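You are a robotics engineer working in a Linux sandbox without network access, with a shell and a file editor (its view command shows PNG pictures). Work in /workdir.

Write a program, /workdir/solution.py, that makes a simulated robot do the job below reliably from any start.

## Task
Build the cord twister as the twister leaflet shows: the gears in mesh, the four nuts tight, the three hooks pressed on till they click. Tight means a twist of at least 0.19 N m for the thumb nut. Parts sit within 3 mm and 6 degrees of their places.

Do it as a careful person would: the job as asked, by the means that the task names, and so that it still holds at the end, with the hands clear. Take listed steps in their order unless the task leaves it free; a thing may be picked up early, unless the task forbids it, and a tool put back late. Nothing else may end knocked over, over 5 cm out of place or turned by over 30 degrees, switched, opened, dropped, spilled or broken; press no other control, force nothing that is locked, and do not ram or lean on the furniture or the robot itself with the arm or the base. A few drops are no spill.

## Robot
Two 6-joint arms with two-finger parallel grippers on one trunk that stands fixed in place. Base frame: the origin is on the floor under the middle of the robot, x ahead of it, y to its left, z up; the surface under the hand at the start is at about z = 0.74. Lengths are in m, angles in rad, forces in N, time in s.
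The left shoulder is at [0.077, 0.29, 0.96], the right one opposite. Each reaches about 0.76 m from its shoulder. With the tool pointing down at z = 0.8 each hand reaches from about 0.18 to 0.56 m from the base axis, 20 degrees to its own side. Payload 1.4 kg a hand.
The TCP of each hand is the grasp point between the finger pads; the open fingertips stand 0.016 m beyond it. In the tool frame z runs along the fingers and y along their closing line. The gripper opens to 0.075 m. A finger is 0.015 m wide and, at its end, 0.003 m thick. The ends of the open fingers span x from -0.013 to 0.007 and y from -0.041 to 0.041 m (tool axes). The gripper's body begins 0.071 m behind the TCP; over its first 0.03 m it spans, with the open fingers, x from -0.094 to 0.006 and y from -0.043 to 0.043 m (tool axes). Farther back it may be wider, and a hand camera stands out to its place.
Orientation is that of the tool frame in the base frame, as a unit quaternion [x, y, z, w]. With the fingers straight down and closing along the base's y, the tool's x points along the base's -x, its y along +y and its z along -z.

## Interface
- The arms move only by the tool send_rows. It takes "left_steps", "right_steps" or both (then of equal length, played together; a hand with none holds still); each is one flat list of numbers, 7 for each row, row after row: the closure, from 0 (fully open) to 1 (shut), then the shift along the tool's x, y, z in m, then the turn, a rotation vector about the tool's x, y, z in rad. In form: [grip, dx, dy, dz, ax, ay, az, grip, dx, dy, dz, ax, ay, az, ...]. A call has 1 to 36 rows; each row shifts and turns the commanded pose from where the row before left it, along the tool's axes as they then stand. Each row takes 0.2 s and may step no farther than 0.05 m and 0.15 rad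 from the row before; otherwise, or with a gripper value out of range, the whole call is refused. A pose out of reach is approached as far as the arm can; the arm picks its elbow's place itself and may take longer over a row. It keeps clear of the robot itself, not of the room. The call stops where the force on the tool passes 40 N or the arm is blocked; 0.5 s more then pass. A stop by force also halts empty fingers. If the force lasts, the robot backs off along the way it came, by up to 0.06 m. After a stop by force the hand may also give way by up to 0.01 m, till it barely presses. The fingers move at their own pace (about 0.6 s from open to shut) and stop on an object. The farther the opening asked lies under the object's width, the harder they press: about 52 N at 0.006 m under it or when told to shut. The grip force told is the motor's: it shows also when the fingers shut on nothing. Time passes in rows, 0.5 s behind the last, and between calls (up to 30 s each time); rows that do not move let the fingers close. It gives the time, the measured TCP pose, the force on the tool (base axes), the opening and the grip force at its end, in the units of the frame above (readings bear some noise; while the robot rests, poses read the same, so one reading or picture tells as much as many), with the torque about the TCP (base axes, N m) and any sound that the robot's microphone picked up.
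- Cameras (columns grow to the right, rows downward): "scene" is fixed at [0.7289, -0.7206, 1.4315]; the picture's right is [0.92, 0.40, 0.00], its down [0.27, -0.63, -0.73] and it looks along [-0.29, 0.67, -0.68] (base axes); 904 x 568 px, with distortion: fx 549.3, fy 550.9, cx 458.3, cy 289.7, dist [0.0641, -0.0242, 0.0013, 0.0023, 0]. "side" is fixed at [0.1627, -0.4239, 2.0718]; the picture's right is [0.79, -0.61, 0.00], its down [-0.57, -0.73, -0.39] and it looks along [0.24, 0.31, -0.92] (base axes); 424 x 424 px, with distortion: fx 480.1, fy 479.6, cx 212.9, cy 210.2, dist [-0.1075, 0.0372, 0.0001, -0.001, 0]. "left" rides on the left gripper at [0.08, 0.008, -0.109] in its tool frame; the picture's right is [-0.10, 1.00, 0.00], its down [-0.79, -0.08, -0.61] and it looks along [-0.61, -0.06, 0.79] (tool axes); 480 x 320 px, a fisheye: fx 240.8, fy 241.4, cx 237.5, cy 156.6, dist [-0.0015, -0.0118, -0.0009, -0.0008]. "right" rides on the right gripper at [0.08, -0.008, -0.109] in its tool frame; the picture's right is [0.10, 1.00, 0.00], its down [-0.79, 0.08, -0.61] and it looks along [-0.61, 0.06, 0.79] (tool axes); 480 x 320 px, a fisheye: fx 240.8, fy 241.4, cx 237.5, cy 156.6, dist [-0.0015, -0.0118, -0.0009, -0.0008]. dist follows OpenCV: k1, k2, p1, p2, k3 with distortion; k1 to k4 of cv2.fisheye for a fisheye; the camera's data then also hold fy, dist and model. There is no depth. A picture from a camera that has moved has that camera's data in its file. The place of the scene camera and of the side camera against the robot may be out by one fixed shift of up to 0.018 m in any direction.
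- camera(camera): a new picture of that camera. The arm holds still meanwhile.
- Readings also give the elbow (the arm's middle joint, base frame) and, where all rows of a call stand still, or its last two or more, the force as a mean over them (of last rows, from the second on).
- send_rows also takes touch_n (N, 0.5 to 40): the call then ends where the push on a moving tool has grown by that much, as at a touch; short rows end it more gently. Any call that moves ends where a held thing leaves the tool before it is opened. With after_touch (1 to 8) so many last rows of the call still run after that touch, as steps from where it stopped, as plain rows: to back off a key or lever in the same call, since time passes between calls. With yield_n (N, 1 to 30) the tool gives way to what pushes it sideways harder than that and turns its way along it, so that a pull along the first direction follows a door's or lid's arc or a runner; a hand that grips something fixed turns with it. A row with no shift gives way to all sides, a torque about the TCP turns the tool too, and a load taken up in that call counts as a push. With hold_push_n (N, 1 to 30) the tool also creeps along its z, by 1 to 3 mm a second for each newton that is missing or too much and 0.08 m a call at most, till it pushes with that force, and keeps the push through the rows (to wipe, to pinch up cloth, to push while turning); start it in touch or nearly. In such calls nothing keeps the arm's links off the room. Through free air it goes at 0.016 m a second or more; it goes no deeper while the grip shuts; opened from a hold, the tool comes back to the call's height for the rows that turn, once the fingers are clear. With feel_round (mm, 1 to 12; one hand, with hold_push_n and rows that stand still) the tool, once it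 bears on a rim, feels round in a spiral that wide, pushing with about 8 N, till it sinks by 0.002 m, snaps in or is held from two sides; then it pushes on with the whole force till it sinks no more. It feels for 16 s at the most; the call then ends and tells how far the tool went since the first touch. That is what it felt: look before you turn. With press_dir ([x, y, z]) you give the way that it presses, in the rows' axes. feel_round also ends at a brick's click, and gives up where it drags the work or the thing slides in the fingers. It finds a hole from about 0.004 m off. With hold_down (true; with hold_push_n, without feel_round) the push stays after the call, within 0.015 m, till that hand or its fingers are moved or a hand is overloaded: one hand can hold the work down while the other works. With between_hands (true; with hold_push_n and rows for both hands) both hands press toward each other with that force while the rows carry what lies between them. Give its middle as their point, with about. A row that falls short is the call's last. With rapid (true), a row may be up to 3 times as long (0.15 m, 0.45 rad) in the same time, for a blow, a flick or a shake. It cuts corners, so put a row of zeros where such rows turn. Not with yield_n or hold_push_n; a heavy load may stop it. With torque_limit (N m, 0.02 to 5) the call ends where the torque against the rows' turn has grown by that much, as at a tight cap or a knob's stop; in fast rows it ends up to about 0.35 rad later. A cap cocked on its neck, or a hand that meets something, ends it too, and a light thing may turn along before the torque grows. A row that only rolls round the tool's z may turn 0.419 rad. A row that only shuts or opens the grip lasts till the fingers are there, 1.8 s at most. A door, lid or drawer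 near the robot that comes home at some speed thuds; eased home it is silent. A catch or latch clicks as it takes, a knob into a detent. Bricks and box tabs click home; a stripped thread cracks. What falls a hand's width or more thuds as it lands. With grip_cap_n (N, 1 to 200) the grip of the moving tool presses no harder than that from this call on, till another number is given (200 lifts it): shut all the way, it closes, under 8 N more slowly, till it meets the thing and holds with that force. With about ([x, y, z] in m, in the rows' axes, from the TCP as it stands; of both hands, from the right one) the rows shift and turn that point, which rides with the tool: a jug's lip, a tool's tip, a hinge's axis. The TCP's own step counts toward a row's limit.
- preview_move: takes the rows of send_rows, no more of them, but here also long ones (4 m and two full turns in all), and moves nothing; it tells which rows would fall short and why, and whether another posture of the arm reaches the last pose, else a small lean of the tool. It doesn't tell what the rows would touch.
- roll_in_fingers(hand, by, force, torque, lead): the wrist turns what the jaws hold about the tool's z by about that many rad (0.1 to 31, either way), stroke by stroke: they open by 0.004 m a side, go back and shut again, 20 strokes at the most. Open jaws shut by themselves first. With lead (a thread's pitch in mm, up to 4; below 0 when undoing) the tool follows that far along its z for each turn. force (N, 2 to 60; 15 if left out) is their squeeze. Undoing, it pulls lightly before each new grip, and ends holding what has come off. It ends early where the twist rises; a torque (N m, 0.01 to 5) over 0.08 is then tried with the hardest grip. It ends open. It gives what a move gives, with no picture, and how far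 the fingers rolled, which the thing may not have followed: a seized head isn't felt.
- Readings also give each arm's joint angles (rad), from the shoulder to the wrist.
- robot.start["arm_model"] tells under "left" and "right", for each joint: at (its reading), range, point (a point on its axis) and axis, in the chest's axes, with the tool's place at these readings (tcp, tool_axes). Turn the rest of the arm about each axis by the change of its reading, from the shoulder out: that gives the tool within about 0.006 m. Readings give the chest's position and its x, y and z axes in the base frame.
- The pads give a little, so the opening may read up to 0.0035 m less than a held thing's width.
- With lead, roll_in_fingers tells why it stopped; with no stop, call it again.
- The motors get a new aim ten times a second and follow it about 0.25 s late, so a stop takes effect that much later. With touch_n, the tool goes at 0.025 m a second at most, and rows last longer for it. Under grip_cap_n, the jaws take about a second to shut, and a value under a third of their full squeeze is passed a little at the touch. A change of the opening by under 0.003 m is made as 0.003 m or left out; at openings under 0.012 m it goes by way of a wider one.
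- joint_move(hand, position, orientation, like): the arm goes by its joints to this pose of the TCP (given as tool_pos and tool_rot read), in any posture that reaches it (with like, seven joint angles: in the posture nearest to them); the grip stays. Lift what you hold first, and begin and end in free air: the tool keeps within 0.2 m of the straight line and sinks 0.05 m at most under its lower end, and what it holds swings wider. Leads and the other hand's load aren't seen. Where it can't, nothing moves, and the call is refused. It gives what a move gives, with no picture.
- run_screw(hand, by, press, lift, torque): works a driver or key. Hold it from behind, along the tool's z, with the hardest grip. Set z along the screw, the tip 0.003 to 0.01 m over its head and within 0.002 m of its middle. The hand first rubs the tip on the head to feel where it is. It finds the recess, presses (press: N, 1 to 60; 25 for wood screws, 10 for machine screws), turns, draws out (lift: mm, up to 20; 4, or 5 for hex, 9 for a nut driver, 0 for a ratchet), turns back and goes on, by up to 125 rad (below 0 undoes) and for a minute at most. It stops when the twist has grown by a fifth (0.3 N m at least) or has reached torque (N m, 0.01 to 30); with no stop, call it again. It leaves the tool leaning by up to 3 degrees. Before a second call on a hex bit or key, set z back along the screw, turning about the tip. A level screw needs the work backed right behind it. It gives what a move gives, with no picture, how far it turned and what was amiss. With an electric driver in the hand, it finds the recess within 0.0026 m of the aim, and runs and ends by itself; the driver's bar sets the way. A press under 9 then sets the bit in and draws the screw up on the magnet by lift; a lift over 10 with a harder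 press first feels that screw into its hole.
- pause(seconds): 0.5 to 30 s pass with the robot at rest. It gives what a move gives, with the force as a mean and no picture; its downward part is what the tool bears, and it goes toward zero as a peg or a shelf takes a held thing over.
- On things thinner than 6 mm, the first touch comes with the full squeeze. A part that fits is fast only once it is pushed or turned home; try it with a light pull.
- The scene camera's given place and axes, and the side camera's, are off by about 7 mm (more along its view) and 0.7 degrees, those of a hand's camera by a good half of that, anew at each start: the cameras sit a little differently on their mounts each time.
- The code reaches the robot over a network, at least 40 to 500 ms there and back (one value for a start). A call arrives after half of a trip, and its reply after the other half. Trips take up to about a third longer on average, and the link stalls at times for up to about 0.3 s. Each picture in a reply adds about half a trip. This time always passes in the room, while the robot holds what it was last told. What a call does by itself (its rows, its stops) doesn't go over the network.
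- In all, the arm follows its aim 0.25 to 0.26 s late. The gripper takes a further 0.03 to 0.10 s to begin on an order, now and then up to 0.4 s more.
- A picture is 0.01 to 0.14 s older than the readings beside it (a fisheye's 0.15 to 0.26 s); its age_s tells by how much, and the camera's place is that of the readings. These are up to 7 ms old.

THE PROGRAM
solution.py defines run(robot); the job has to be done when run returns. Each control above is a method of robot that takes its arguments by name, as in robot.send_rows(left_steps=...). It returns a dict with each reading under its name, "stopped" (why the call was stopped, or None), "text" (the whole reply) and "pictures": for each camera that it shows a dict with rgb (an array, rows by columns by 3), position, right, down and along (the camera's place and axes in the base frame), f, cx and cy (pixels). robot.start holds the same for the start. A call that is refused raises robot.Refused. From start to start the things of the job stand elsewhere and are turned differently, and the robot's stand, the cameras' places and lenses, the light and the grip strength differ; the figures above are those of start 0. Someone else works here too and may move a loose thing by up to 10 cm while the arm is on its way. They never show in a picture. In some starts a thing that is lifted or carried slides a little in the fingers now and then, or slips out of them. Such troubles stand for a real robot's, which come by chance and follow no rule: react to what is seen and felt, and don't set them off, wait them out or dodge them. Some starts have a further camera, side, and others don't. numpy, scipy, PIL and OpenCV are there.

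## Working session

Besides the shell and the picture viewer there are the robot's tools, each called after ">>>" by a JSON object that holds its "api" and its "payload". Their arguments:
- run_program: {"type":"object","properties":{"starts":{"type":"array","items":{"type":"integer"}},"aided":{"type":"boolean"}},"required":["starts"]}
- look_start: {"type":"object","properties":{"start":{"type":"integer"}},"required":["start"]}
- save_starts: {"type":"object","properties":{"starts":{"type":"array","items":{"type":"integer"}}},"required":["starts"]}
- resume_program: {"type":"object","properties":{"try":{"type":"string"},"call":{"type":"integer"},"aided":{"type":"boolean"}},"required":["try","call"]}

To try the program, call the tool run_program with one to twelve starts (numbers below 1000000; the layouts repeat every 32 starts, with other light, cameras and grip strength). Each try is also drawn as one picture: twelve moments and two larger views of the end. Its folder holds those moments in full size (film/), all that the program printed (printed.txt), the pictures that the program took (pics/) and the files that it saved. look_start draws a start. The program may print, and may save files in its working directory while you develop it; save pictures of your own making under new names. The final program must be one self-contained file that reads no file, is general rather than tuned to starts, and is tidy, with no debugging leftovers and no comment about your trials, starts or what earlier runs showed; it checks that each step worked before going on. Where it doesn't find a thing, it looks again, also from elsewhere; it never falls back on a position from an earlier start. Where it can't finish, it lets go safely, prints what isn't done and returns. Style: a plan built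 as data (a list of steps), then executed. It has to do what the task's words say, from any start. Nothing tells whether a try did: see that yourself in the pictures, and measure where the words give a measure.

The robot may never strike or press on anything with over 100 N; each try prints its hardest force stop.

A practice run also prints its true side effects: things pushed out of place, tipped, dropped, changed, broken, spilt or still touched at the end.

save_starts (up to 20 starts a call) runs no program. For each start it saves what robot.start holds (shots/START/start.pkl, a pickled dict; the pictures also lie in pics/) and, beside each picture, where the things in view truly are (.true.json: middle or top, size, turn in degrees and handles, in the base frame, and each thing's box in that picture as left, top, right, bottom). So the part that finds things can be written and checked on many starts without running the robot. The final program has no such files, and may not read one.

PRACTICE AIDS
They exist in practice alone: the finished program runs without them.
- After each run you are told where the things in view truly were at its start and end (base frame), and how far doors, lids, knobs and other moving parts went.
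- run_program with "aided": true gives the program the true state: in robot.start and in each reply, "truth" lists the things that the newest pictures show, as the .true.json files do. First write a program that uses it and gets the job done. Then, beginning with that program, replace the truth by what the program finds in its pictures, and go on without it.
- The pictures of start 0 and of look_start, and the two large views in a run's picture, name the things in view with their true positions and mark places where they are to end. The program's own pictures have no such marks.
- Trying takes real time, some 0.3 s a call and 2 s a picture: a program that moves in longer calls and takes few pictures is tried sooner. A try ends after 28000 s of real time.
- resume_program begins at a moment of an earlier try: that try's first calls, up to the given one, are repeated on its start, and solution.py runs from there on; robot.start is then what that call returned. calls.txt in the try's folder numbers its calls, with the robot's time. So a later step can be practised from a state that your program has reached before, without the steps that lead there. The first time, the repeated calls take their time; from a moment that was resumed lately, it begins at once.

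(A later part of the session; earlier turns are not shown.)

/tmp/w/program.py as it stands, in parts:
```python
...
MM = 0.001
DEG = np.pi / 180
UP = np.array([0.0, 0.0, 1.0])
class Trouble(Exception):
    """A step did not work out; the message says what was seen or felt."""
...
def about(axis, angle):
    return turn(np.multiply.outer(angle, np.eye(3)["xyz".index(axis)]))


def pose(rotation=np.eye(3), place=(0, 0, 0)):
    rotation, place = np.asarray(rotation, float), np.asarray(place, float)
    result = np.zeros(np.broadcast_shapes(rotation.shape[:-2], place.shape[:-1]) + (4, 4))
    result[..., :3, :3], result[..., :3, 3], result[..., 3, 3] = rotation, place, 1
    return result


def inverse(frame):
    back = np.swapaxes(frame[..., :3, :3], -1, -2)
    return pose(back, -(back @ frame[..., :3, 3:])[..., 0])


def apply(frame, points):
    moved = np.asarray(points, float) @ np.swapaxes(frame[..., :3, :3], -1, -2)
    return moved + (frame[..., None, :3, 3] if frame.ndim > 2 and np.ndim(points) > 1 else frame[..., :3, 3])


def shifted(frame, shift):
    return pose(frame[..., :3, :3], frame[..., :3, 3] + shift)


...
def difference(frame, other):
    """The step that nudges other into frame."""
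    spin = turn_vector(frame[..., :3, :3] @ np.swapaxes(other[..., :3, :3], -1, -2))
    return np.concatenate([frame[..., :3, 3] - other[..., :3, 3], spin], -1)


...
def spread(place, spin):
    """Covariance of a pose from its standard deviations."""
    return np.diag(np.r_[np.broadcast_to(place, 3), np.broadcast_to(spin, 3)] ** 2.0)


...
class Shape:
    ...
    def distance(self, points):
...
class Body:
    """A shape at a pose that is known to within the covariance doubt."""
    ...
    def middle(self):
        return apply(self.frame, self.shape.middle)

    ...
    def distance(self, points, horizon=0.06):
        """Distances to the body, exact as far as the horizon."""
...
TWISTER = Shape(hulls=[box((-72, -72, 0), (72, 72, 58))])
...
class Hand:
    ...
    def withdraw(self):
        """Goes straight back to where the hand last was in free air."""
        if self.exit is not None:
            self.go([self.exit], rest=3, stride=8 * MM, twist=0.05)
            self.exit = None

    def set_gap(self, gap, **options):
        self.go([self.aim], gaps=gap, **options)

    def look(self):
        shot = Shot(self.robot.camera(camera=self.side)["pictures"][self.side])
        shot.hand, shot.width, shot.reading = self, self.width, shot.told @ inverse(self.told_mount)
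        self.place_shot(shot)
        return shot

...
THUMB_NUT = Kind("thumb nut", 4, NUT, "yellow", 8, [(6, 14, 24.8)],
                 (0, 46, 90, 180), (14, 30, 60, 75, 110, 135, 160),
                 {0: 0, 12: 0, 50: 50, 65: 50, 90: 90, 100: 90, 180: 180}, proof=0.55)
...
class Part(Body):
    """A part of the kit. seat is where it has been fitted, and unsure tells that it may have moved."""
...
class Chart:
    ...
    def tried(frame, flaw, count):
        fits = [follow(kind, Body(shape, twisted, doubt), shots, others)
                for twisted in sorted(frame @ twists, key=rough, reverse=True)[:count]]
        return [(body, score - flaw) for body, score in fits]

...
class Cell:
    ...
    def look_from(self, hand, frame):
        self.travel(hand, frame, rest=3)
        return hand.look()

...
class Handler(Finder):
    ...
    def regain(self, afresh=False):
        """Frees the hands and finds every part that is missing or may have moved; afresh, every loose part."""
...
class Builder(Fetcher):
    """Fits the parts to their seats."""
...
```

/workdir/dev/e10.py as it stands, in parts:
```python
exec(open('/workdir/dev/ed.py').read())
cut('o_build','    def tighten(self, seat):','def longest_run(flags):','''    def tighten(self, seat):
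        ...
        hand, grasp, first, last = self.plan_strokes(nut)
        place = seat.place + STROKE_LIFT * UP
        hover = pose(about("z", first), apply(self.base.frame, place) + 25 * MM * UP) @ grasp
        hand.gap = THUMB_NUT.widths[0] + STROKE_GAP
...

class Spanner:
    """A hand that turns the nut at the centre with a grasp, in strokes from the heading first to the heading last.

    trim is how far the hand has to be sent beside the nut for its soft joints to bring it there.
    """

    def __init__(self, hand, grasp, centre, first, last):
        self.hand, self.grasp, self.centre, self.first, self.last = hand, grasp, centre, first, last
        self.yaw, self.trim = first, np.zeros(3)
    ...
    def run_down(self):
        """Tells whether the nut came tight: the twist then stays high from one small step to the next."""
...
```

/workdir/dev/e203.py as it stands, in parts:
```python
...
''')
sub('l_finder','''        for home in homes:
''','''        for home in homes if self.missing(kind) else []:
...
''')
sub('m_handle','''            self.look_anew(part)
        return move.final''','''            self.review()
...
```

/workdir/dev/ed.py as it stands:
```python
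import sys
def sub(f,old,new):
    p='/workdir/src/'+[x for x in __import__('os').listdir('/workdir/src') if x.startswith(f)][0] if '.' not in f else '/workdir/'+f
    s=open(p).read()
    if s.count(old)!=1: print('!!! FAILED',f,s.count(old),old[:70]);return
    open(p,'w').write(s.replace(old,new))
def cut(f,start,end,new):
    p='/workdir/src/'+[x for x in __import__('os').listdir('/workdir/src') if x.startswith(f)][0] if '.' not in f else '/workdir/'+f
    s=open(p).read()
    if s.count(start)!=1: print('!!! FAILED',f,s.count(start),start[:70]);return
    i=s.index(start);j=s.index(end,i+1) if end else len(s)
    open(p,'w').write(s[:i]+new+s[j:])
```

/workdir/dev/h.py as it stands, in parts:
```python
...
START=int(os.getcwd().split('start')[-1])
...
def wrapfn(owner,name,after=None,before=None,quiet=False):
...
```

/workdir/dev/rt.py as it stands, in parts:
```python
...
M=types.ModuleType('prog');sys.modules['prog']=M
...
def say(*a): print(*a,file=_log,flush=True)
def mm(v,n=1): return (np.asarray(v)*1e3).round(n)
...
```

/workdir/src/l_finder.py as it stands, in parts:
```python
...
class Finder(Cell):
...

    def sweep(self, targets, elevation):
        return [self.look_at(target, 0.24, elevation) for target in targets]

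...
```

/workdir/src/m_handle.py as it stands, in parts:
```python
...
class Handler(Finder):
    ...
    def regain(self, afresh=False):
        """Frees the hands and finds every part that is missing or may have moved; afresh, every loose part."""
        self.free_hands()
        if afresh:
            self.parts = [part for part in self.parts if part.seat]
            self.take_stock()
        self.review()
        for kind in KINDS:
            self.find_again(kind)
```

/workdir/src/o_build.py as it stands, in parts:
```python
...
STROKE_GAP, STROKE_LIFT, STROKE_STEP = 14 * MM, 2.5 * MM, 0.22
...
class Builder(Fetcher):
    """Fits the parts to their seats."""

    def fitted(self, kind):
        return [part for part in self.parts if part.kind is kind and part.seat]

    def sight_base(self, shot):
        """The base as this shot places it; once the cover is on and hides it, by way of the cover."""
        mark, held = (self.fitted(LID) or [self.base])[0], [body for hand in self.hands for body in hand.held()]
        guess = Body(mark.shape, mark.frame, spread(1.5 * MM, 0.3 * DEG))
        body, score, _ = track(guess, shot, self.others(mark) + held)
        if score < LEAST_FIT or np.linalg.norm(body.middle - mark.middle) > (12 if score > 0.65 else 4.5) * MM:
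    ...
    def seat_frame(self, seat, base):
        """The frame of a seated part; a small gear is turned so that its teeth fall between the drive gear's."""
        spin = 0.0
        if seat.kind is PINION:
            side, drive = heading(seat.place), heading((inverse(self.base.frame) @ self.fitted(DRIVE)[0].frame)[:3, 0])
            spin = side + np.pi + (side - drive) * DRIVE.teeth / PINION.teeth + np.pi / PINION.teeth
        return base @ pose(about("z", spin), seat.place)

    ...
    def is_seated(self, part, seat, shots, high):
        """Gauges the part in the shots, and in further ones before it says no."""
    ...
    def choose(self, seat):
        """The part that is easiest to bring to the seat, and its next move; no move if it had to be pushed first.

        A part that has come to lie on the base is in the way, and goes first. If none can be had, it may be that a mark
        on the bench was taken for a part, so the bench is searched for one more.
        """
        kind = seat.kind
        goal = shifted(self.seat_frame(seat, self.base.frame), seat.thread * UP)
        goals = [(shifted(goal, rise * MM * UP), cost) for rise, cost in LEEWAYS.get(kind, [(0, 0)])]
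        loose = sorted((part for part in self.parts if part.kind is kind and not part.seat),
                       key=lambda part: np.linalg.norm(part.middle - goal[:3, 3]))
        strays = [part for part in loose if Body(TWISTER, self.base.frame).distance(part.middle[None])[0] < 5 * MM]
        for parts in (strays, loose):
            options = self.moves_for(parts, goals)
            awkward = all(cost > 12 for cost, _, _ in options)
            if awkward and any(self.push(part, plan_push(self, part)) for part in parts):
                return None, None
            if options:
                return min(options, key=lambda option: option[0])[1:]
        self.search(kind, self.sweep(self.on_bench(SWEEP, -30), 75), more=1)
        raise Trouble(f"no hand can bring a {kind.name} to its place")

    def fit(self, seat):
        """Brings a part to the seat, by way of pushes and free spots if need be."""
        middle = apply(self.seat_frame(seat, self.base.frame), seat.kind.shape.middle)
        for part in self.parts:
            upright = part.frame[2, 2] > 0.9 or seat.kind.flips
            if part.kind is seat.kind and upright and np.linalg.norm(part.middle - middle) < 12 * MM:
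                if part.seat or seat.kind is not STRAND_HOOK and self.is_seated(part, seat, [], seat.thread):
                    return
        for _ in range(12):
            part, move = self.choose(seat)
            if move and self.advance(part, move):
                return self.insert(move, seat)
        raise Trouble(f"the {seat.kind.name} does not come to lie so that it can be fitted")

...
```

```bash
cd /workdir && python dev/e10.py && cat > dev/e11.py <<'EOF'
exec(open('/workdir/dev/ed.py').read())
cut('o_build','        place = seat.place + STROKE_LIFT * UP\n        hover','class Spanner:','''        place, wide = seat.place + STROKE_LIFT * UP, THUMB_NUT.widths[0] + STROKE_GAP
        hand.gap = wide
        hand.tried.append(pose(about("z", first), apply(self.base.frame, place)) @ grasp)
        shot = self.look_from(hand, shifted(hand.tried[-1], 25 * MM * UP))
        tight = Spanner(hand, grasp, apply(self.sight_base(shot).frame, place), first, last).run_down()
        hand.set_gap(wide, rest=1, grip_cap_n=200)
        hand.withdraw()
        if not tight:
            if not self.is_seated(nut, seat, [hand.look()], seat.thread):
                nut.seat, nut.unsure = None, True
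            raise Trouble("the fingers do not get the nut tight")
        if not self.is_seated(nut, seat, [hand.look()], 0):
            raise Trouble("the nut binds before it is down")
        hand.tried.pop()


''')
sub('o_build','''    """Fits the parts to their seats."""

''','''    """Fits the parts to their seats. last_seat is the one that it worked at last."""

    last_seat = None

    def find_again(self, kind, place=None):
        """Finds the missing parts of the kind; one that is nowhere on the bench may be on its seat after all."""
        try:
            super().find_again(kind, place)
        except Trouble:
            seat = self.last_seat
            if not seat or seat.kind is not kind or any(part.seat is seat for part in self.parts):
                raise
            part = Part(kind, self.seat_frame(seat, self.base.frame), spread(3 * MM, 3 * DEG))
            if not self.is_seated(part, seat, [], seat.depth):
                raise
            part.seat = None
            self.parts.append(part)

''')
sub('o_build','''        middle = apply(self.seat_frame(seat, self.base.frame), seat.kind.shape.middle)
''','''        self.last_seat, middle = seat, apply(self.seat_frame(seat, self.base.frame), seat.kind.shape.middle)
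''')
sub('o_build','''        strays = [part for part in loose if Body(TWISTER, self.base.frame).distance(part.middle[None])[0] < 5 * MM]
        for parts in (strays, loose):
''','''        for parts in (list(filter(self.is_on_base, loose)), loose):
''')
sub('l_finder','''    def sweep(self, targets''','''    def is_on_base(self, part):
        return abs(apply(inverse(self.base.frame), part.middle)[:2]).max() < TWISTER.high[0] + 5 * MM

    def sweep(self, targets''')
sub('m_handle','''may have moved; afresh, every loose part."""''','''may have moved; afresh, all that lie on the bench."""''')
sub('m_handle','''            self.parts = [part for part in self.parts if part.seat]
''','''            self.parts = [part for part in self.parts if part.seat or self.is_on_base(part)]
''')
EOF
python dev/e11.py; python dev/chk.py; grep -n "TWISTER" src/*.py; sed -n '/def tighten/,/^def longest_run/p' src/o_build.py; cat build.py
```

```text
undefined {}
unused []
self.x undefined set()
attrs unused set()
long [] lines 2625
src/d_parts.py:50:TWISTER = Shape(hulls=[box((-72, -72, 0), (72, 72, 58))])
src/l_finder.py:25:        return abs(apply(inverse(self.base.frame), part.middle)[:2]).max() < TWISTER.high[0] + 5 * MM
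src/n_push.py:186:        twister, cover = [Body(TWISTER, self.base.frame)], [part for part in self.parts if part.kind is LID]
    def tighten(self, seat):
        """Runs the nut down stroke by stroke, and then turns it slowly till it is tight."""
        self.fit(seat)
        nut = next(part for part in self.parts if part.seat is seat)
        hand, grasp, first, last = self.plan_strokes(nut)
        place, wide = seat.place + STROKE_LIFT * UP, THUMB_NUT.widths[0] + STROKE_GAP
        hand.gap = wide
        hand.tried.append(pose(about("z", first), apply(self.base.frame, place)) @ grasp)
        shot = self.look_from(hand, shifted(hand.tried[-1], 25 * MM * UP))
        tight = Spanner(hand, grasp, apply(self.sight_base(shot).frame, place), first, last).run_down()
        hand.set_gap(wide, rest=1, grip_cap_n=200)
        hand.withdraw()
        if not tight:
            if not self.is_seated(nut, seat, [hand.look()], seat.thread):
                nut.seat, nut.unsure = None, True
            raise Trouble("the fingers do not get the nut tight")
        if not self.is_seated(nut, seat, [hand.look()], 0):
            raise Trouble("the nut binds before it is down")
        hand.tried.pop()


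class Spanner:
    """A hand that turns the nut at the centre with a grasp, in strokes from the heading first to the heading last.

    trim is how far the hand has to be sent beside the nut for its soft joints to bring it there.
    """

    def __init__(self, hand, grasp, centre, first, last):
        self.hand, self.grasp, self.centre, self.first, self.last = hand, grasp, centre, first, last
        self.yaw, self.trim = first, np.zeros(3)

    def tools(self, end):
        yaws = np.linspace(self.yaw, end, 2 + int(abs(end - self.yaw) / STROKE_STEP))[1:]
        return list(pose(about("z", yaws), self.centre + self.trim) @ self.grasp)

    def twist(self):
        return self.hand.torque[2] + np.cross(self.hand.frame[:3, 3] - self.centre, self.hand.force)[2]

    def holds(self):
        return abs(self.hand.width + 1.5 * MM - THUMB_NUT.widths[0]) < 3 * MM

    def take(self, squeeze, hasty):
        """Lets go, turns back and grips, a little lower each time that it misses. Tells whether it holds the nut."""
        hand, wide = self.hand, THUMB_NUT.widths[0] + STROKE_GAP
        back, self.yaw = self.tools(self.first), self.first
        gaps = [wide] * (len(back) + 2) + [0 if hasty else wide]
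        hand.play([hand.aim] + back + back[-1:] * 2, gaps, grip_cap_n=squeeze, **BRISK)
        for sink in (0, 2 * MM, 4 * MM):
            if self.holds():
                break
            if hand.gap < wide / 2:
                hand.set_gap(wide)
            hand.settle(pose(about("z", self.first), self.centre - sink * UP) @ self.grasp, 1 * MM, 3)
            self.trim = np.clip((hand.aim @ inverse(self.grasp))[:3, 3] - self.centre, -8 * MM, 8 * MM)
            hand.play([hand.aim], 0, rest=2, grip_cap_n=squeeze)
        hand.exit = shifted(hand.aim, 30 * MM * UP)
        return self.holds()

    def swing(self, end, **options):
        """Turns the nut toward the heading end. Tells whether it was stopped."""
        stopped = self.hand.play(self.tools(end), rest=2, **options)
        self.yaw += wrap(heading((self.hand.frame @ inverse(self.grasp))[:3, 0]) - self.yaw)
        self.hand.exit = shifted(self.hand.aim, 30 * MM * UP)
        return stopped

    def run_down(self):
        """Tells whether the nut came tight: the twist then stays high from one small step to the next."""
        firm = []
        self.hand.exit = self.hand.aim
        self.hand.go(self.tools(self.first), stride=8 * MM)
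        for stroke in range(int(9 * 2 * np.pi / (self.first - self.last)) + 4):
            if not self.take(RUNNING_GRIP, hasty=stroke > 0):
                return False
            if self.swing(self.last, torque_limit=0.2, **BRISK) or self.twist() > 0.6 * TIGHT:
                if not self.take(FINAL_GRIP, hasty=False):
                    return False
                for yaw in np.arange(self.first - 5 * DEG, max(self.last, self.first - 61 * DEG), -5 * DEG):
                    self.swing(yaw)
                    firm.append(self.holds() and self.twist() > TIGHT)
                    if sum(firm[-2:]) == 2 or sum(firm) > 3:
                        return True
        return False


def longest_run(flags):
import glob
src=''.join(open(f).read() for f in sorted(glob.glob('/workdir/src/*.py')))
import re
src=re.sub(r'\n+(# -{20,})',r'\n\n\n\1',src)
open('/workdir/solution.py','w').write(src)
print(src.count('\n'),'lines')
```

```bash
cd /workdir && cp solution.py bak/solution_044.py && cat > solution.py <<'EOF'
LIMIT=2700
STOP=16
exec(open('/workdir/dev/h.py').read())
_tight=M.Builder.tighten;_n=[0]
def tighten(self,seat):
    _n[0]+=1
    if _n[0]==1 and START in (33,47):
        self.parts=[p for p in self.parts if p.seat is not seat];raise M.Trouble('INJECTED lost')
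    if _n[0]==1 and START==129:
        for p in self.parts:
            if p.seat is seat: p.seat,p.unsure=None,True
        self.regain(afresh=True)
    return _tight(self,seat)
tighten.__qualname__='Builder.tighten';tighten.__module__='prog';M.Builder.tighten=tighten
_init=M.Spanner.__init__
def init(s,hand,grasp,centre,first,last):
    _init(s,hand,grasp,centre+(np.array([0,0,.007]) if START==65 and _n[0]==1 else 0),first,last)
M.Spanner.__init__=init
def _tk(r,t,s,squeeze,hasty):
    T=pose(about('z',s.first),s.centre)@s.grasp
    say(f'  TAKE {r} hasty {hasty} trim {mm(s.trim)} miss(tool) {mm(difference(s.hand.frame,T)[:3]@T[:3,:3])} w {mm(s.hand.width)}')
wrapfn(M.Spanner,'take',_tk)
EOF
```

```text
(no output)
```

>>> {"api": "run_program", "payload": {"starts": [123,41,94,105,122,126,120,129,33,47,65], "aided": true}}

```text
start 123: the program ran to its end; ended at 2374 s after 1191 calls; force stops 0; side effects: none; picture: runs/045_start123/film.png
truly, at the start (base frame, m): drive gear middle [0.377, 0.158, 0.775], turned 0.0 degrees; small gear middle [0.565, 0.19, 0.8], turned -90.0 degrees; small gear middle [0.505, 0.19, 0.8], turned -90.0 degrees; small gear middle [0.445, 0.19, 0.8], turned -90.0 degrees; spacer middle [0.736, -0.047, 0.748], turned -93.0 degrees; spacer middle [0.437, -0.1, 0.766], turned 2.0 degrees; spacer middle [0.583, -0.378, 0.758], turned 105.0 degrees; spacer middle [0.433, -0.373, 0.758], turned 49.0 degrees; gear cover middle [0.622, -0.207, 0.775], turned -90.0 degrees; thumb nut middle [0.392, -0.12, 0.755], turned 150.0 degrees; thumb nut middle [0.376, -0.048, 0.748], turned 70.0 degrees; thumb nut middle [0.714, -0.213, 0.755], turned 45.0 degrees; thumb nut middle [0.532, -0.38, 0.747], turned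 174.0 degrees; strand hook middle [0.702, 0.201, 0.756], turned -175.0 degrees; strand hook middle [0.714, 0.063, 0.759], turned 140.0 degrees; strand hook middle [0.433, 0.263, 0.756], turned -126.0 degrees
truly, at the end (base frame, m): drive gear middle [0.592, 0.014, 0.791], turned 19.0 degrees; small gear middle [0.632, 0.013, 0.805], turned -107.0 degrees; small gear middle [0.572, 0.049, 0.805], turned -117.0 degrees; small gear middle [0.572, -0.021, 0.805], turned -97.0 degrees; spacer middle [0.534, -0.044, 0.796], turned 15.0 degrees; spacer middle [0.651, 0.071, 0.796], turned 32.0 degrees; spacer middle [0.65, -0.044, 0.796], turned 126.0 degrees; spacer middle [0.534, 0.072, 0.796], turned 98.0 degrees; gear cover middle [0.592, 0.013, 0.825], turned -90.0 degrees; thumb nut middle [0.393, -0.12, 0.755], turned 150.0 degrees; thumb nut middle [0.65, 0.071, 0.825], turned 5.0 degrees; thumb nut middle [0.65, -0.045, 0.825], turned -32.0 degrees; thumb nut middle [0.532, -0.38, 0.747], turned 174.0 degrees; strand hook middle [0.675, 0.216, 0.757], turned -148.0 degrees; strand hook middle [0.422, 0.073, 0.769], turned 21.0 degrees; strand hook middle [0.434, 0.263, 0.756], turned -126.0 degrees
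left 7 set nut 3 on ear rake push rake push push rake push rake rake rake push push ear jig x W ear ear jig x W ear cer cer jig cer cer W ver nut nut calls 1191 real 2125 cpu 295 MB 550

start 41: the program ran to its end; ended at 1296 s after 658 calls; force stops 0; side effects: none; picture: runs/045_start41/film.png
truly, at the start (base frame, m): drive gear middle [0.658, 0.221, 0.783], turned -180.0 degrees; small gear middle [0.515, 0.14, 0.8], turned -90.0 degrees; small gear middle [0.455, 0.14, 0.8], turned -90.0 degrees; small gear middle [0.395, 0.14, 0.8], turned -90.0 degrees; spacer middle [0.362, 0.072, 0.766], turned 110.0 degrees; spacer middle [0.47, -0.137, 0.766], turned 103.0 degrees; spacer middle [0.583, -0.395, 0.758], turned -35.0 degrees; spacer middle [0.371, -0.393, 0.758], turned 51.0 degrees; gear cover middle [0.572, -0.257, 0.775], turned -90.0 degrees; thumb nut middle [0.349, 0.114, 0.755], turned -101.0 degrees; thumb nut middle [0.377, -0.131, 0.755], turned 73.0 degrees; thumb nut middle [0.486, -0.267, 0.755], turned 60.0 degrees; thumb nut middle [0.421, -0.41, 0.747], turned -14.0 degrees; strand hook middle [0.375, 0.005, 0.756], turned -152.0 degrees; strand hook middle [0.424, 0.194, 0.756], turned 178.0 degrees; strand hook middle [0.531, 0.267, 0.756], turned 33.0 degrees
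truly, at the end (base frame, m): drive gear middle [0.541, -0.036, 0.791], turned 130.0 degrees; small gear middle [0.581, -0.036, 0.805], turned -111.0 degrees; small gear middle [0.521, -0.001, 0.805], turned -93.0 degrees; small gear middle [0.52, -0.07, 0.805], turned -103.0 degrees; spacer middle [0.599, -0.093, 0.796], turned 78.0 degrees; spacer middle [0.6, 0.022, 0.796], turned 112.0 degrees; spacer middle [0.482, -0.093, 0.796], turned -6.0 degrees; spacer middle [0.483, 0.022, 0.796], turned 111.0 degrees; gear cover middle [0.541, -0.036, 0.825], turned -91.0 degrees; thumb nut middle [0.599, 0.022, 0.825], turned -163.0 degrees; thumb nut middle [0.377, -0.131, 0.755], turned 73.0 degrees; thumb nut middle [0.599, -0.094, 0.825], turned 49.0 degrees; thumb nut middle [0.421, -0.41, 0.747], turned -14.0 degrees; strand hook middle [0.376, 0.005, 0.756], turned -152.0 degrees; strand hook middle [0.424, 0.194, 0.756], turned 178.0 degrees; strand hook middle [0.531, 0.267, 0.756], turned 33.0 degrees
left 7 set nut 3 on ear ear ear ear cer cer cer cer W ver nut nut calls 658 real 1229 cpu 107 MB 410

start 94: the program ran to its end; ended at 1742 s after 928 calls; force stops 0; side effects: none; picture: runs/045_start94/film.png
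truly, at the start (base frame, m): drive gear middle [0.475, 0.174, 0.783], turned -10.0 degrees; small gear middle [0.615, 0.24, 0.8], turned -90.0 degrees; small gear middle [0.555, 0.24, 0.8], turned -90.0 degrees; small gear middle [0.495, 0.24, 0.8], turned -90.0 degrees; spacer middle [0.438, -0.041, 0.766], turned -124.0 degrees; spacer middle [0.756, 0.016, 0.766], turned 16.0 degrees; spacer middle [0.633, -0.327, 0.758], turned 127.0 degrees; spacer middle [0.509, -0.291, 0.758], turned 157.0 degrees; gear cover middle [0.672, -0.157, 0.775], turned -90.0 degrees; thumb nut middle [0.423, 0.04, 0.752], turned -85.0 degrees; thumb nut middle [0.422, -0.1, 0.747], turned -120.0 degrees; thumb nut middle [0.444, -0.218, 0.755], turned -179.0 degrees; thumb nut middle [0.505, -0.147, 0.755], turned -142.0 degrees; strand hook middle [0.636, 0.191, 0.756], turned -52.0 degrees; strand hook middle [0.569, 0.39, 0.75], turned -27.0 degrees; strand hook middle [0.478, 0.386, 0.756], turned -38.0 degrees
truly, at the end (base frame, m): drive gear middle [0.642, 0.066, 0.791], turned 0.0 degrees; small gear middle [0.682, 0.066, 0.805], turned -104.0 degrees; small gear middle [0.622, 0.101, 0.805], turned -117.0 degrees; small gear middle [0.622, 0.031, 0.805], turned -99.0 degrees; spacer middle [0.699, 0.124, 0.796], turned -101.0 degrees; spacer middle [0.584, 0.008, 0.796], turned -88.0 degrees; spacer middle [0.699, 0.008, 0.796], turned 167.0 degrees; spacer middle [0.583, 0.124, 0.796], turned -163.0 degrees; gear cover middle [0.642, 0.065, 0.825], turned -90.0 degrees; thumb nut middle [0.423, 0.04, 0.752], turned -85.0 degrees; thumb nut middle [0.422, -0.1, 0.747], turned -120.0 degrees; thumb nut middle [0.7, 0.008, 0.825], turned 176.0 degrees; thumb nut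 middle [0.7, 0.124, 0.825], turned -148.0 degrees; strand hook middle [0.637, 0.191, 0.756], turned -52.0 degrees; strand hook middle [0.57, 0.39, 0.75], turned -27.0 degrees; strand hook middle [0.479, 0.386, 0.756], turned -38.0 degrees
#499 slide spacer 4 on: the right hand did not get to its place: stopped in row 8 (right hand): the held thing left the tool; the commanded pose is now the measured one
left 7 set nut 3 on ear rake rake rake rake ear ear ear ear cer cer cer push push cer W ver x W x nut nut calls 928 real 1741 cpu 171 MB 464

start 105: the program ran to its end; ended at 1283 s after 658 calls; force stops 0; side effects: none; picture: runs/045_start105/film.png
truly, at the start (base frame, m): drive gear middle [0.658, 0.221, 0.783], turned -180.0 degrees; small gear middle [0.515, 0.14, 0.8], turned -90.0 degrees; small gear middle [0.455, 0.14, 0.8], turned -90.0 degrees; small gear middle [0.395, 0.14, 0.8], turned -90.0 degrees; spacer middle [0.362, 0.072, 0.766], turned 110.0 degrees; spacer middle [0.47, -0.137, 0.766], turned 103.0 degrees; spacer middle [0.583, -0.395, 0.758], turned -35.0 degrees; spacer middle [0.371, -0.393, 0.758], turned 51.0 degrees; gear cover middle [0.572, -0.257, 0.775], turned -90.0 degrees; thumb nut middle [0.349, 0.114, 0.755], turned -101.0 degrees; thumb nut middle [0.377, -0.131, 0.755], turned 73.0 degrees; thumb nut middle [0.486, -0.267, 0.755], turned 60.0 degrees; thumb nut middle [0.421, -0.41, 0.747], turned -14.0 degrees; strand hook middle [0.375, 0.005, 0.756], turned -152.0 degrees; strand hook middle [0.424, 0.194, 0.756], turned 178.0 degrees; strand hook middle [0.531, 0.267, 0.756], turned 33.0 degrees
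truly, at the end (base frame, m): drive gear middle [0.541, -0.036, 0.791], turned 131.0 degrees; small gear middle [0.581, -0.036, 0.805], turned -116.0 degrees; small gear middle [0.521, -0.001, 0.805], turned -99.0 degrees; small gear middle [0.52, -0.07, 0.805], turned -108.0 degrees; spacer middle [0.598, -0.095, 0.796], turned 82.0 degrees; spacer middle [0.599, 0.021, 0.796], turned 71.0 degrees; spacer middle [0.483, 0.022, 0.796], turned 14.0 degrees; spacer middle [0.482, -0.093, 0.796], turned 90.0 degrees; gear cover middle [0.541, -0.035, 0.825], turned -91.0 degrees; thumb nut middle [0.599, 0.021, 0.825], turned 158.0 degrees; thumb nut middle [0.377, -0.131, 0.755], turned 73.0 degrees; thumb nut middle [0.598, -0.095, 0.825], turned 45.0 degrees; thumb nut middle [0.421, -0.41, 0.747], turned -14.0 degrees; strand hook middle [0.376, 0.005, 0.756], turned -152.0 degrees; strand hook middle [0.424, 0.194, 0.756], turned 178.0 degrees; strand hook middle [0.531, 0.267, 0.756], turned 33.0 degrees
left 7 set nut 3 on ear jig ear ear ear cer cer cer cer W ver nut nut calls 658 real 1260 cpu 106 MB 405

start 122: the program ran to its end; ended at 1230 s after 708 calls; force stops 0; side effects: none; picture: runs/045_start122/film.png
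truly, at the start (base frame, m): drive gear middle [0.423, 0.074, 0.775], turned -144.0 degrees; small gear middle [0.615, 0.29, 0.8], turned -90.0 degrees; small gear middle [0.555, 0.29, 0.8], turned -90.0 degrees; small gear middle [0.495, 0.29, 0.8], turned -90.0 degrees; spacer middle [0.588, 0.005, 0.766], turned 126.0 degrees; spacer middle [0.461, 0.143, 0.766], turned -163.0 degrees; spacer middle [0.537, -0.183, 0.766], turned 91.0 degrees; spacer middle [0.441, -0.089, 0.766], turned -87.0 degrees; gear cover middle [0.672, -0.107, 0.775], turned -90.0 degrees; thumb nut middle [0.452, 0.005, 0.755], turned 86.0 degrees; thumb nut middle [0.488, -0.043, 0.755], turned -19.0 degrees; thumb nut middle [0.483, -0.261, 0.747], turned 107.0 degrees; thumb nut middle [0.607, -0.192, 0.755], turned 108.0 degrees; strand hook middle [0.436, 0.277, 0.756], turned 106.0 degrees; strand hook middle [0.582, 0.251, 0.757], turned 145.0 degrees; strand hook middle [0.457, 0.221, 0.756], turned -152.0 degrees
truly, at the end (base frame, m): drive gear middle [0.641, 0.115, 0.791], turned -115.0 degrees; small gear middle [0.681, 0.115, 0.805], turned -94.0 degrees; small gear middle [0.621, 0.15, 0.805], turned -105.0 degrees; small gear middle [0.62, 0.08, 0.805], turned -115.0 degrees; spacer middle [0.699, 0.173, 0.796], turned 136.0 degrees; spacer middle [0.698, 0.057, 0.796], turned -164.0 degrees; spacer middle [0.582, 0.057, 0.796], turned 111.0 degrees; spacer middle [0.583, 0.173, 0.796], turned -47.0 degrees; gear cover middle [0.641, 0.116, 0.825], turned -90.0 degrees; thumb nut middle [0.699, 0.173, 0.825], turned 77.0 degrees; thumb nut middle [0.698, 0.057, 0.825], turned -34.0 degrees; thumb nut middle [0.483, -0.261, 0.747], turned 107.0 degrees; thumb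 nut middle [0.607, -0.192, 0.755], turned 108.0 degrees; strand hook middle [0.437, 0.277, 0.756], turned 106.0 degrees; strand hook middle [0.583, 0.251, 0.757], turned 145.0 degrees; strand hook middle [0.458, 0.221, 0.756], turned -152.0 degrees
left 7 set nut 3 on ear ear ear ear cer cer cer cer W ver nut nut calls 708 real 1286 cpu 104 MB 401

start 126: the program ran to its end; ended at 1843 s after 956 calls; force stops 0; side effects: none; picture: runs/045_start126/film.png
truly, at the start (base frame, m): drive gear middle [0.475, 0.174, 0.783], turned -10.0 degrees; small gear middle [0.615, 0.24, 0.8], turned -90.0 degrees; small gear middle [0.555, 0.24, 0.8], turned -90.0 degrees; small gear middle [0.495, 0.24, 0.8], turned -90.0 degrees; spacer middle [0.438, -0.041, 0.766], turned -124.0 degrees; spacer middle [0.756, 0.016, 0.766], turned 16.0 degrees; spacer middle [0.633, -0.327, 0.758], turned 127.0 degrees; spacer middle [0.509, -0.292, 0.758], turned 157.0 degrees; gear cover middle [0.672, -0.157, 0.775], turned -90.0 degrees; thumb nut middle [0.423, 0.039, 0.752], turned -85.0 degrees; thumb nut middle [0.422, -0.1, 0.747], turned -120.0 degrees; thumb nut middle [0.444, -0.218, 0.755], turned -179.0 degrees; thumb nut middle [0.505, -0.147, 0.755], turned -142.0 degrees; strand hook middle [0.636, 0.191, 0.756], turned -52.0 degrees; strand hook middle [0.569, 0.39, 0.75], turned -27.0 degrees; strand hook middle [0.478, 0.386, 0.756], turned -38.0 degrees
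truly, at the end (base frame, m): drive gear middle [0.642, 0.064, 0.791], turned -1.0 degrees; small gear middle [0.682, 0.064, 0.805], turned -105.0 degrees; small gear middle [0.622, 0.099, 0.805], turned -114.0 degrees; small gear middle [0.621, 0.029, 0.805], turned -94.0 degrees; spacer middle [0.699, 0.122, 0.796], turned -93.0 degrees; spacer middle [0.584, 0.007, 0.796], turned -177.0 degrees; spacer middle [0.699, 0.006, 0.796], turned 156.0 degrees; spacer middle [0.583, 0.123, 0.796], turned -163.0 degrees; gear cover middle [0.642, 0.064, 0.825], turned -90.0 degrees; thumb nut middle [0.423, 0.039, 0.752], turned -85.0 degrees; thumb nut middle [0.699, 0.006, 0.825], turned -169.0 degrees; thumb nut middle [0.445, -0.218, 0.755], turned -179.0 degrees; thumb nut middle [0.7, 0.122, 0.825], turned -146.0 degrees; strand hook middle [0.637, 0.191, 0.756], turned -52.0 degrees; strand hook middle [0.57, 0.39, 0.75], turned -27.0 degrees; strand hook middle [0.479, 0.386, 0.756], turned -38.0 degrees
left 7 set nut 3 on ear rake rake rake rake rake push push ear jig ear ear ear cer cer cer cer W ver nut nut calls 956 real 1835 cpu 175 MB 464

start 120: the program ran to its end; ended at 1719 s after 816 calls; force stops 0; side effects: none; picture: runs/045_start120/film.png
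truly, at the start (base frame, m): drive gear middle [0.453, 0.345, 0.783], turned -42.0 degrees; small gear middle [0.565, 0.24, 0.8], turned -90.0 degrees; small gear middle [0.505, 0.24, 0.8], turned -90.0 degrees; small gear middle [0.445, 0.24, 0.8], turned -90.0 degrees; spacer middle [0.39, 0.094, 0.766], turned -139.0 degrees; spacer middle [0.386, -0.01, 0.766], turned -77.0 degrees; spacer middle [0.482, -0.144, 0.766], turned 31.0 degrees; spacer middle [0.491, -0.309, 0.758], turned 19.0 degrees; gear cover middle [0.622, -0.157, 0.775], turned -90.0 degrees; thumb nut middle [0.373, -0.077, 0.752], turned -85.0 degrees; thumb nut middle [0.432, -0.124, 0.755], turned -90.0 degrees; thumb nut middle [0.445, -0.299, 0.747], turned -11.0 degrees; thumb nut middle [0.613, -0.269, 0.75], turned -121.0 degrees; strand hook middle [0.712, 0.28, 0.756], turned -107.0 degrees; strand hook middle [0.717, 0.104, 0.75], turned -53.0 degrees; strand hook middle [0.384, 0.188, 0.75], turned 91.0 degrees
truly, at the end (base frame, m): drive gear middle [0.592, 0.064, 0.791], turned -45.0 degrees; small gear middle [0.632, 0.064, 0.805], turned -120.0 degrees; small gear middle [0.572, 0.099, 0.805], turned -100.0 degrees; small gear middle [0.571, 0.029, 0.805], turned -111.0 degrees; spacer middle [0.649, 0.122, 0.796], turned -130.0 degrees; spacer middle [0.533, 0.123, 0.796], turned -48.0 degrees; spacer middle [0.649, 0.006, 0.796], turned 50.0 degrees; spacer middle [0.533, 0.007, 0.796], turned 48.0 degrees; gear cover middle [0.592, 0.063, 0.825], turned -90.0 degrees; thumb nut middle [0.373, -0.077, 0.752], turned -85.0 degrees; thumb nut middle [0.65, 0.122, 0.825], turned -83.0 degrees; thumb nut middle [0.505, -0.38, 0.747], turned -12.0 degrees; thumb nut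 middle [0.649, 0.006, 0.825], turned -37.0 degrees; strand hook middle [0.713, 0.279, 0.756], turned -107.0 degrees; strand hook middle [0.637, 0.414, 0.749], turned 49.0 degrees; strand hook middle [0.385, 0.188, 0.75], turned 90.0 degrees
left 7 set nut 3 on ear rake rake rake rake rake ear ear ear ear cer cer cer cer W ver nut W nut nut calls 816 real 1579 cpu 157 MB 474

start 129: the program ran to its end; ended at 2000 s after 980 calls; force stops 0; side effects: none; picture: runs/045_start129/film.png
truly, at the start (base frame, m): drive gear middle [0.491, 0.324, 0.783], turned 89.0 degrees; small gear middle [0.565, 0.24, 0.8], turned -90.0 degrees; small gear middle [0.505, 0.24, 0.8], turned -90.0 degrees; small gear middle [0.445, 0.24, 0.8], turned -90.0 degrees; spacer middle [0.678, -0.055, 0.766], turned -59.0 degrees; spacer middle [0.4, 0.15, 0.766], turned -174.0 degrees; spacer middle [0.552, -0.27, 0.758], turned -140.0 degrees; spacer middle [0.417, -0.247, 0.766], turned 1.0 degrees; gear cover middle [0.622, -0.157, 0.775], turned -90.0 degrees; thumb nut middle [0.424, -0.018, 0.755], turned -80.0 degrees; thumb nut middle [0.709, 0.029, 0.755], turned 118.0 degrees; thumb nut middle [0.516, -0.15, 0.755], turned 26.0 degrees; thumb nut middle [0.387, -0.147, 0.755], turned 90.0 degrees; strand hook middle [0.642, 0.39, 0.75], turned 8.0 degrees; strand hook middle [0.507, 0.408, 0.75], turned 169.0 degrees; strand hook middle [0.693, 0.242, 0.756], turned -20.0 degrees
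truly, at the end (base frame, m): drive gear middle [0.591, 0.064, 0.791], turned 35.0 degrees; small gear middle [0.632, 0.063, 0.805], turned -105.0 degrees; small gear middle [0.571, 0.099, 0.805], turned -116.0 degrees; small gear middle [0.571, 0.029, 0.805], turned -96.0 degrees; spacer middle [0.648, 0.005, 0.796], turned -40.0 degrees; spacer middle [0.65, 0.121, 0.796], turned -173.0 degrees; spacer middle [0.532, 0.006, 0.796], turned -111.0 degrees; spacer middle [0.534, 0.123, 0.796], turned 40.0 degrees; gear cover middle [0.591, 0.064, 0.825], turned -91.0 degrees; thumb nut middle [0.65, 0.121, 0.825], turned -99.0 degrees; thumb nut middle [0.725, 0.308, 0.75], turned 58.0 degrees; thumb nut middle [0.648, 0.005, 0.825], turned 10.0 degrees; thumb nut middle [0.388, -0.147, 0.755], turned 90.0 degrees; strand hook middle [0.575, 0.461, 0.749], turned 60.0 degrees; strand hook middle [0.508, 0.409, 0.749], turned 168.0 degrees; strand hook middle [0.668, 0.348, 0.757], turned -57.0 degrees
left 7 set nut 3 on ear W ear jig rake rake rake rake rake rake rake rake ear jig ear ear ear cer cer cer cer W ver nut nut calls 980 real 1868 cpu 239 MB 477

start 33: the program ran to its end; ended at 1986 s after 911 calls; force stops 0; side effects: none; picture: runs/045_start33/film.png
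truly, at the start (base frame, m): drive gear middle [0.491, 0.324, 0.783], turned 89.0 degrees; small gear middle [0.565, 0.24, 0.8], turned -90.0 degrees; small gear middle [0.505, 0.24, 0.8], turned -90.0 degrees; small gear middle [0.445, 0.24, 0.8], turned -90.0 degrees; spacer middle [0.678, -0.055, 0.766], turned -59.0 degrees; spacer middle [0.4, 0.15, 0.766], turned -174.0 degrees; spacer middle [0.552, -0.27, 0.758], turned -140.0 degrees; spacer middle [0.417, -0.247, 0.766], turned 1.0 degrees; gear cover middle [0.622, -0.157, 0.775], turned -90.0 degrees; thumb nut middle [0.424, -0.018, 0.755], turned -80.0 degrees; thumb nut middle [0.709, 0.029, 0.755], turned 118.0 degrees; thumb nut middle [0.516, -0.15, 0.755], turned 26.0 degrees; thumb nut middle [0.387, -0.147, 0.755], turned 90.0 degrees; strand hook middle [0.642, 0.39, 0.75], turned 8.0 degrees; strand hook middle [0.507, 0.408, 0.75], turned 169.0 degrees; strand hook middle [0.693, 0.242, 0.756], turned -20.0 degrees
truly, at the end (base frame, m): drive gear middle [0.591, 0.065, 0.791], turned 81.0 degrees; small gear middle [0.632, 0.065, 0.805], turned -90.0 degrees; small gear middle [0.571, 0.1, 0.805], turned -99.0 degrees; small gear middle [0.571, 0.03, 0.805], turned -110.0 degrees; spacer middle [0.649, 0.008, 0.796], turned -48.0 degrees; spacer middle [0.648, 0.124, 0.796], turned -173.0 degrees; spacer middle [0.533, 0.007, 0.796], turned -110.0 degrees; spacer middle [0.533, 0.124, 0.796], turned 29.0 degrees; gear cover middle [0.592, 0.064, 0.825], turned -90.0 degrees; thumb nut middle [0.649, 0.123, 0.825], turned -98.0 degrees; thumb nut middle [0.734, 0.313, 0.747], turned 54.0 degrees; thumb nut middle [0.649, 0.007, 0.825], turned 16.0 degrees; thumb nut middle [0.388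, -0.147, 0.755], turned 90.0 degrees; strand hook middle [0.59, 0.418, 0.749], turned 74.0 degrees; strand hook middle [0.508, 0.409, 0.749], turned 168.0 degrees; strand hook middle [0.71, 0.289, 0.757], turned -95.0 degrees
#667 tighten nut 1: INJECTED lost
left 7 set nut 3 on ear rake rake rake rake rake rake rake rake ear jig W ear jig ear ear ear cer cer cer cer W ver nut nut calls 911 real 1782 cpu 205 MB 464

start 47: the program ran to its end; ended at 1578 s after 817 calls; force stops 0; side effects: none; picture: runs/045_start47/film.png
truly, at the start (base frame, m): drive gear middle [0.499, 0.369, 0.783], turned 21.0 degrees; small gear middle [0.565, 0.29, 0.8], turned -90.0 degrees; small gear middle [0.505, 0.29, 0.8], turned -90.0 degrees; small gear middle [0.445, 0.29, 0.8], turned -90.0 degrees; spacer middle [0.411, 0.215, 0.766], turned -27.0 degrees; spacer middle [0.458, 0.028, 0.766], turned -74.0 degrees; spacer middle [0.457, -0.09, 0.766], turned -43.0 degrees; spacer middle [0.403, -0.143, 0.766], turned 8.0 degrees; gear cover middle [0.622, -0.107, 0.775], turned -90.0 degrees; thumb nut middle [0.388, -0.058, 0.755], turned 162.0 degrees; thumb nut middle [0.607, 0.0, 0.755], turned -10.0 degrees; thumb nut middle [0.505, -0.282, 0.747], turned 164.0 degrees; thumb nut middle [0.376, -0.234, 0.747], turned 171.0 degrees; strand hook middle [0.55, 0.462, 0.748], turned 102.0 degrees; strand hook middle [0.71, 0.294, 0.756], turned -102.0 degrees; strand hook middle [0.724, 0.17, 0.75], turned 135.0 degrees
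truly, at the end (base frame, m): drive gear middle [0.591, 0.115, 0.791], turned 9.0 degrees; small gear middle [0.631, 0.115, 0.805], turned -120.0 degrees; small gear middle [0.57, 0.15, 0.805], turned -100.0 degrees; small gear middle [0.57, 0.08, 0.805], turned -110.0 degrees; spacer middle [0.533, 0.172, 0.796], turned -27.0 degrees; spacer middle [0.649, 0.173, 0.796], turned -53.0 degrees; spacer middle [0.649, 0.057, 0.796], turned -23.0 degrees; spacer middle [0.533, 0.058, 0.796], turned 27.0 degrees; gear cover middle [0.591, 0.116, 0.825], turned -90.0 degrees; thumb nut middle [0.648, 0.057, 0.825], turned 125.0 degrees; thumb nut middle [0.648, 0.173, 0.825], turned -67.0 degrees; thumb nut middle [0.505, -0.282, 0.747], turned 164.0 degrees; thumb nut middle [0.376, -0.234, 0.747], turned 171.0 degrees; strand hook middle [0.55, 0.462, 0.748], turned 102.0 degrees; strand hook middle [0.702, 0.414, 0.756], turned -84.0 degrees; strand hook middle [0.639, 0.455, 0.749], turned -76.0 degrees
#593 tighten nut 1: INJECTED lost
left 7 set nut 3 on ear rake rake rake rake rake rake ear jig ear ear ear cer cer cer cer W ver nut nut calls 817 real 1474 cpu 176 MB 463

start 65: the program ran to its end; ended at 1960 s after 868 calls; force stops 0; side effects: none; picture: runs/045_start65/film.png
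truly, at the start (base frame, m): drive gear middle [0.491, 0.324, 0.783], turned 88.0 degrees; small gear middle [0.565, 0.24, 0.8], turned -90.0 degrees; small gear middle [0.505, 0.24, 0.8], turned -90.0 degrees; small gear middle [0.445, 0.24, 0.8], turned -90.0 degrees; spacer middle [0.678, -0.055, 0.766], turned -59.0 degrees; spacer middle [0.4, 0.15, 0.766], turned -174.0 degrees; spacer middle [0.552, -0.27, 0.758], turned -140.0 degrees; spacer middle [0.417, -0.247, 0.766], turned 1.0 degrees; gear cover middle [0.622, -0.157, 0.775], turned -90.0 degrees; thumb nut middle [0.424, -0.018, 0.755], turned -80.0 degrees; thumb nut middle [0.709, 0.029, 0.755], turned 118.0 degrees; thumb nut middle [0.516, -0.15, 0.755], turned 26.0 degrees; thumb nut middle [0.387, -0.147, 0.755], turned 90.0 degrees; strand hook middle [0.642, 0.39, 0.75], turned 8.0 degrees; strand hook middle [0.507, 0.408, 0.75], turned 169.0 degrees; strand hook middle [0.693, 0.242, 0.756], turned -20.0 degrees
truly, at the end (base frame, m): drive gear middle [0.592, 0.064, 0.791], turned 83.0 degrees; small gear middle [0.632, 0.064, 0.805], turned -94.0 degrees; small gear middle [0.572, 0.099, 0.805], turned -106.0 degrees; small gear middle [0.572, 0.03, 0.805], turned -115.0 degrees; spacer middle [0.65, 0.007, 0.796], turned -37.0 degrees; spacer middle [0.65, 0.123, 0.796], turned -177.0 degrees; spacer middle [0.534, 0.007, 0.796], turned -110.0 degrees; spacer middle [0.533, 0.123, 0.796], turned 41.0 degrees; gear cover middle [0.592, 0.064, 0.825], turned -90.0 degrees; thumb nut middle [0.65, 0.123, 0.825], turned -88.0 degrees; thumb nut middle [0.65, 0.007, 0.825], turned -167.0 degrees; thumb nut middle [0.517, -0.15, 0.755], turned 26.0 degrees; thumb nut middle [0.388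, -0.147, 0.755], turned 90.0 degrees; strand hook middle [0.577, 0.467, 0.749], turned 54.0 degrees; strand hook middle [0.508, 0.409, 0.749], turned 168.0 degrees; strand hook middle [0.613, 0.388, 0.757], turned -60.0 degrees
left 7 set nut 3 on ear jig rake push push rake push ear rake rake ear jig x W ear ear ear cer cer cer cer W ver nut nut calls 868 real 1806 cpu 181 MB 464
```

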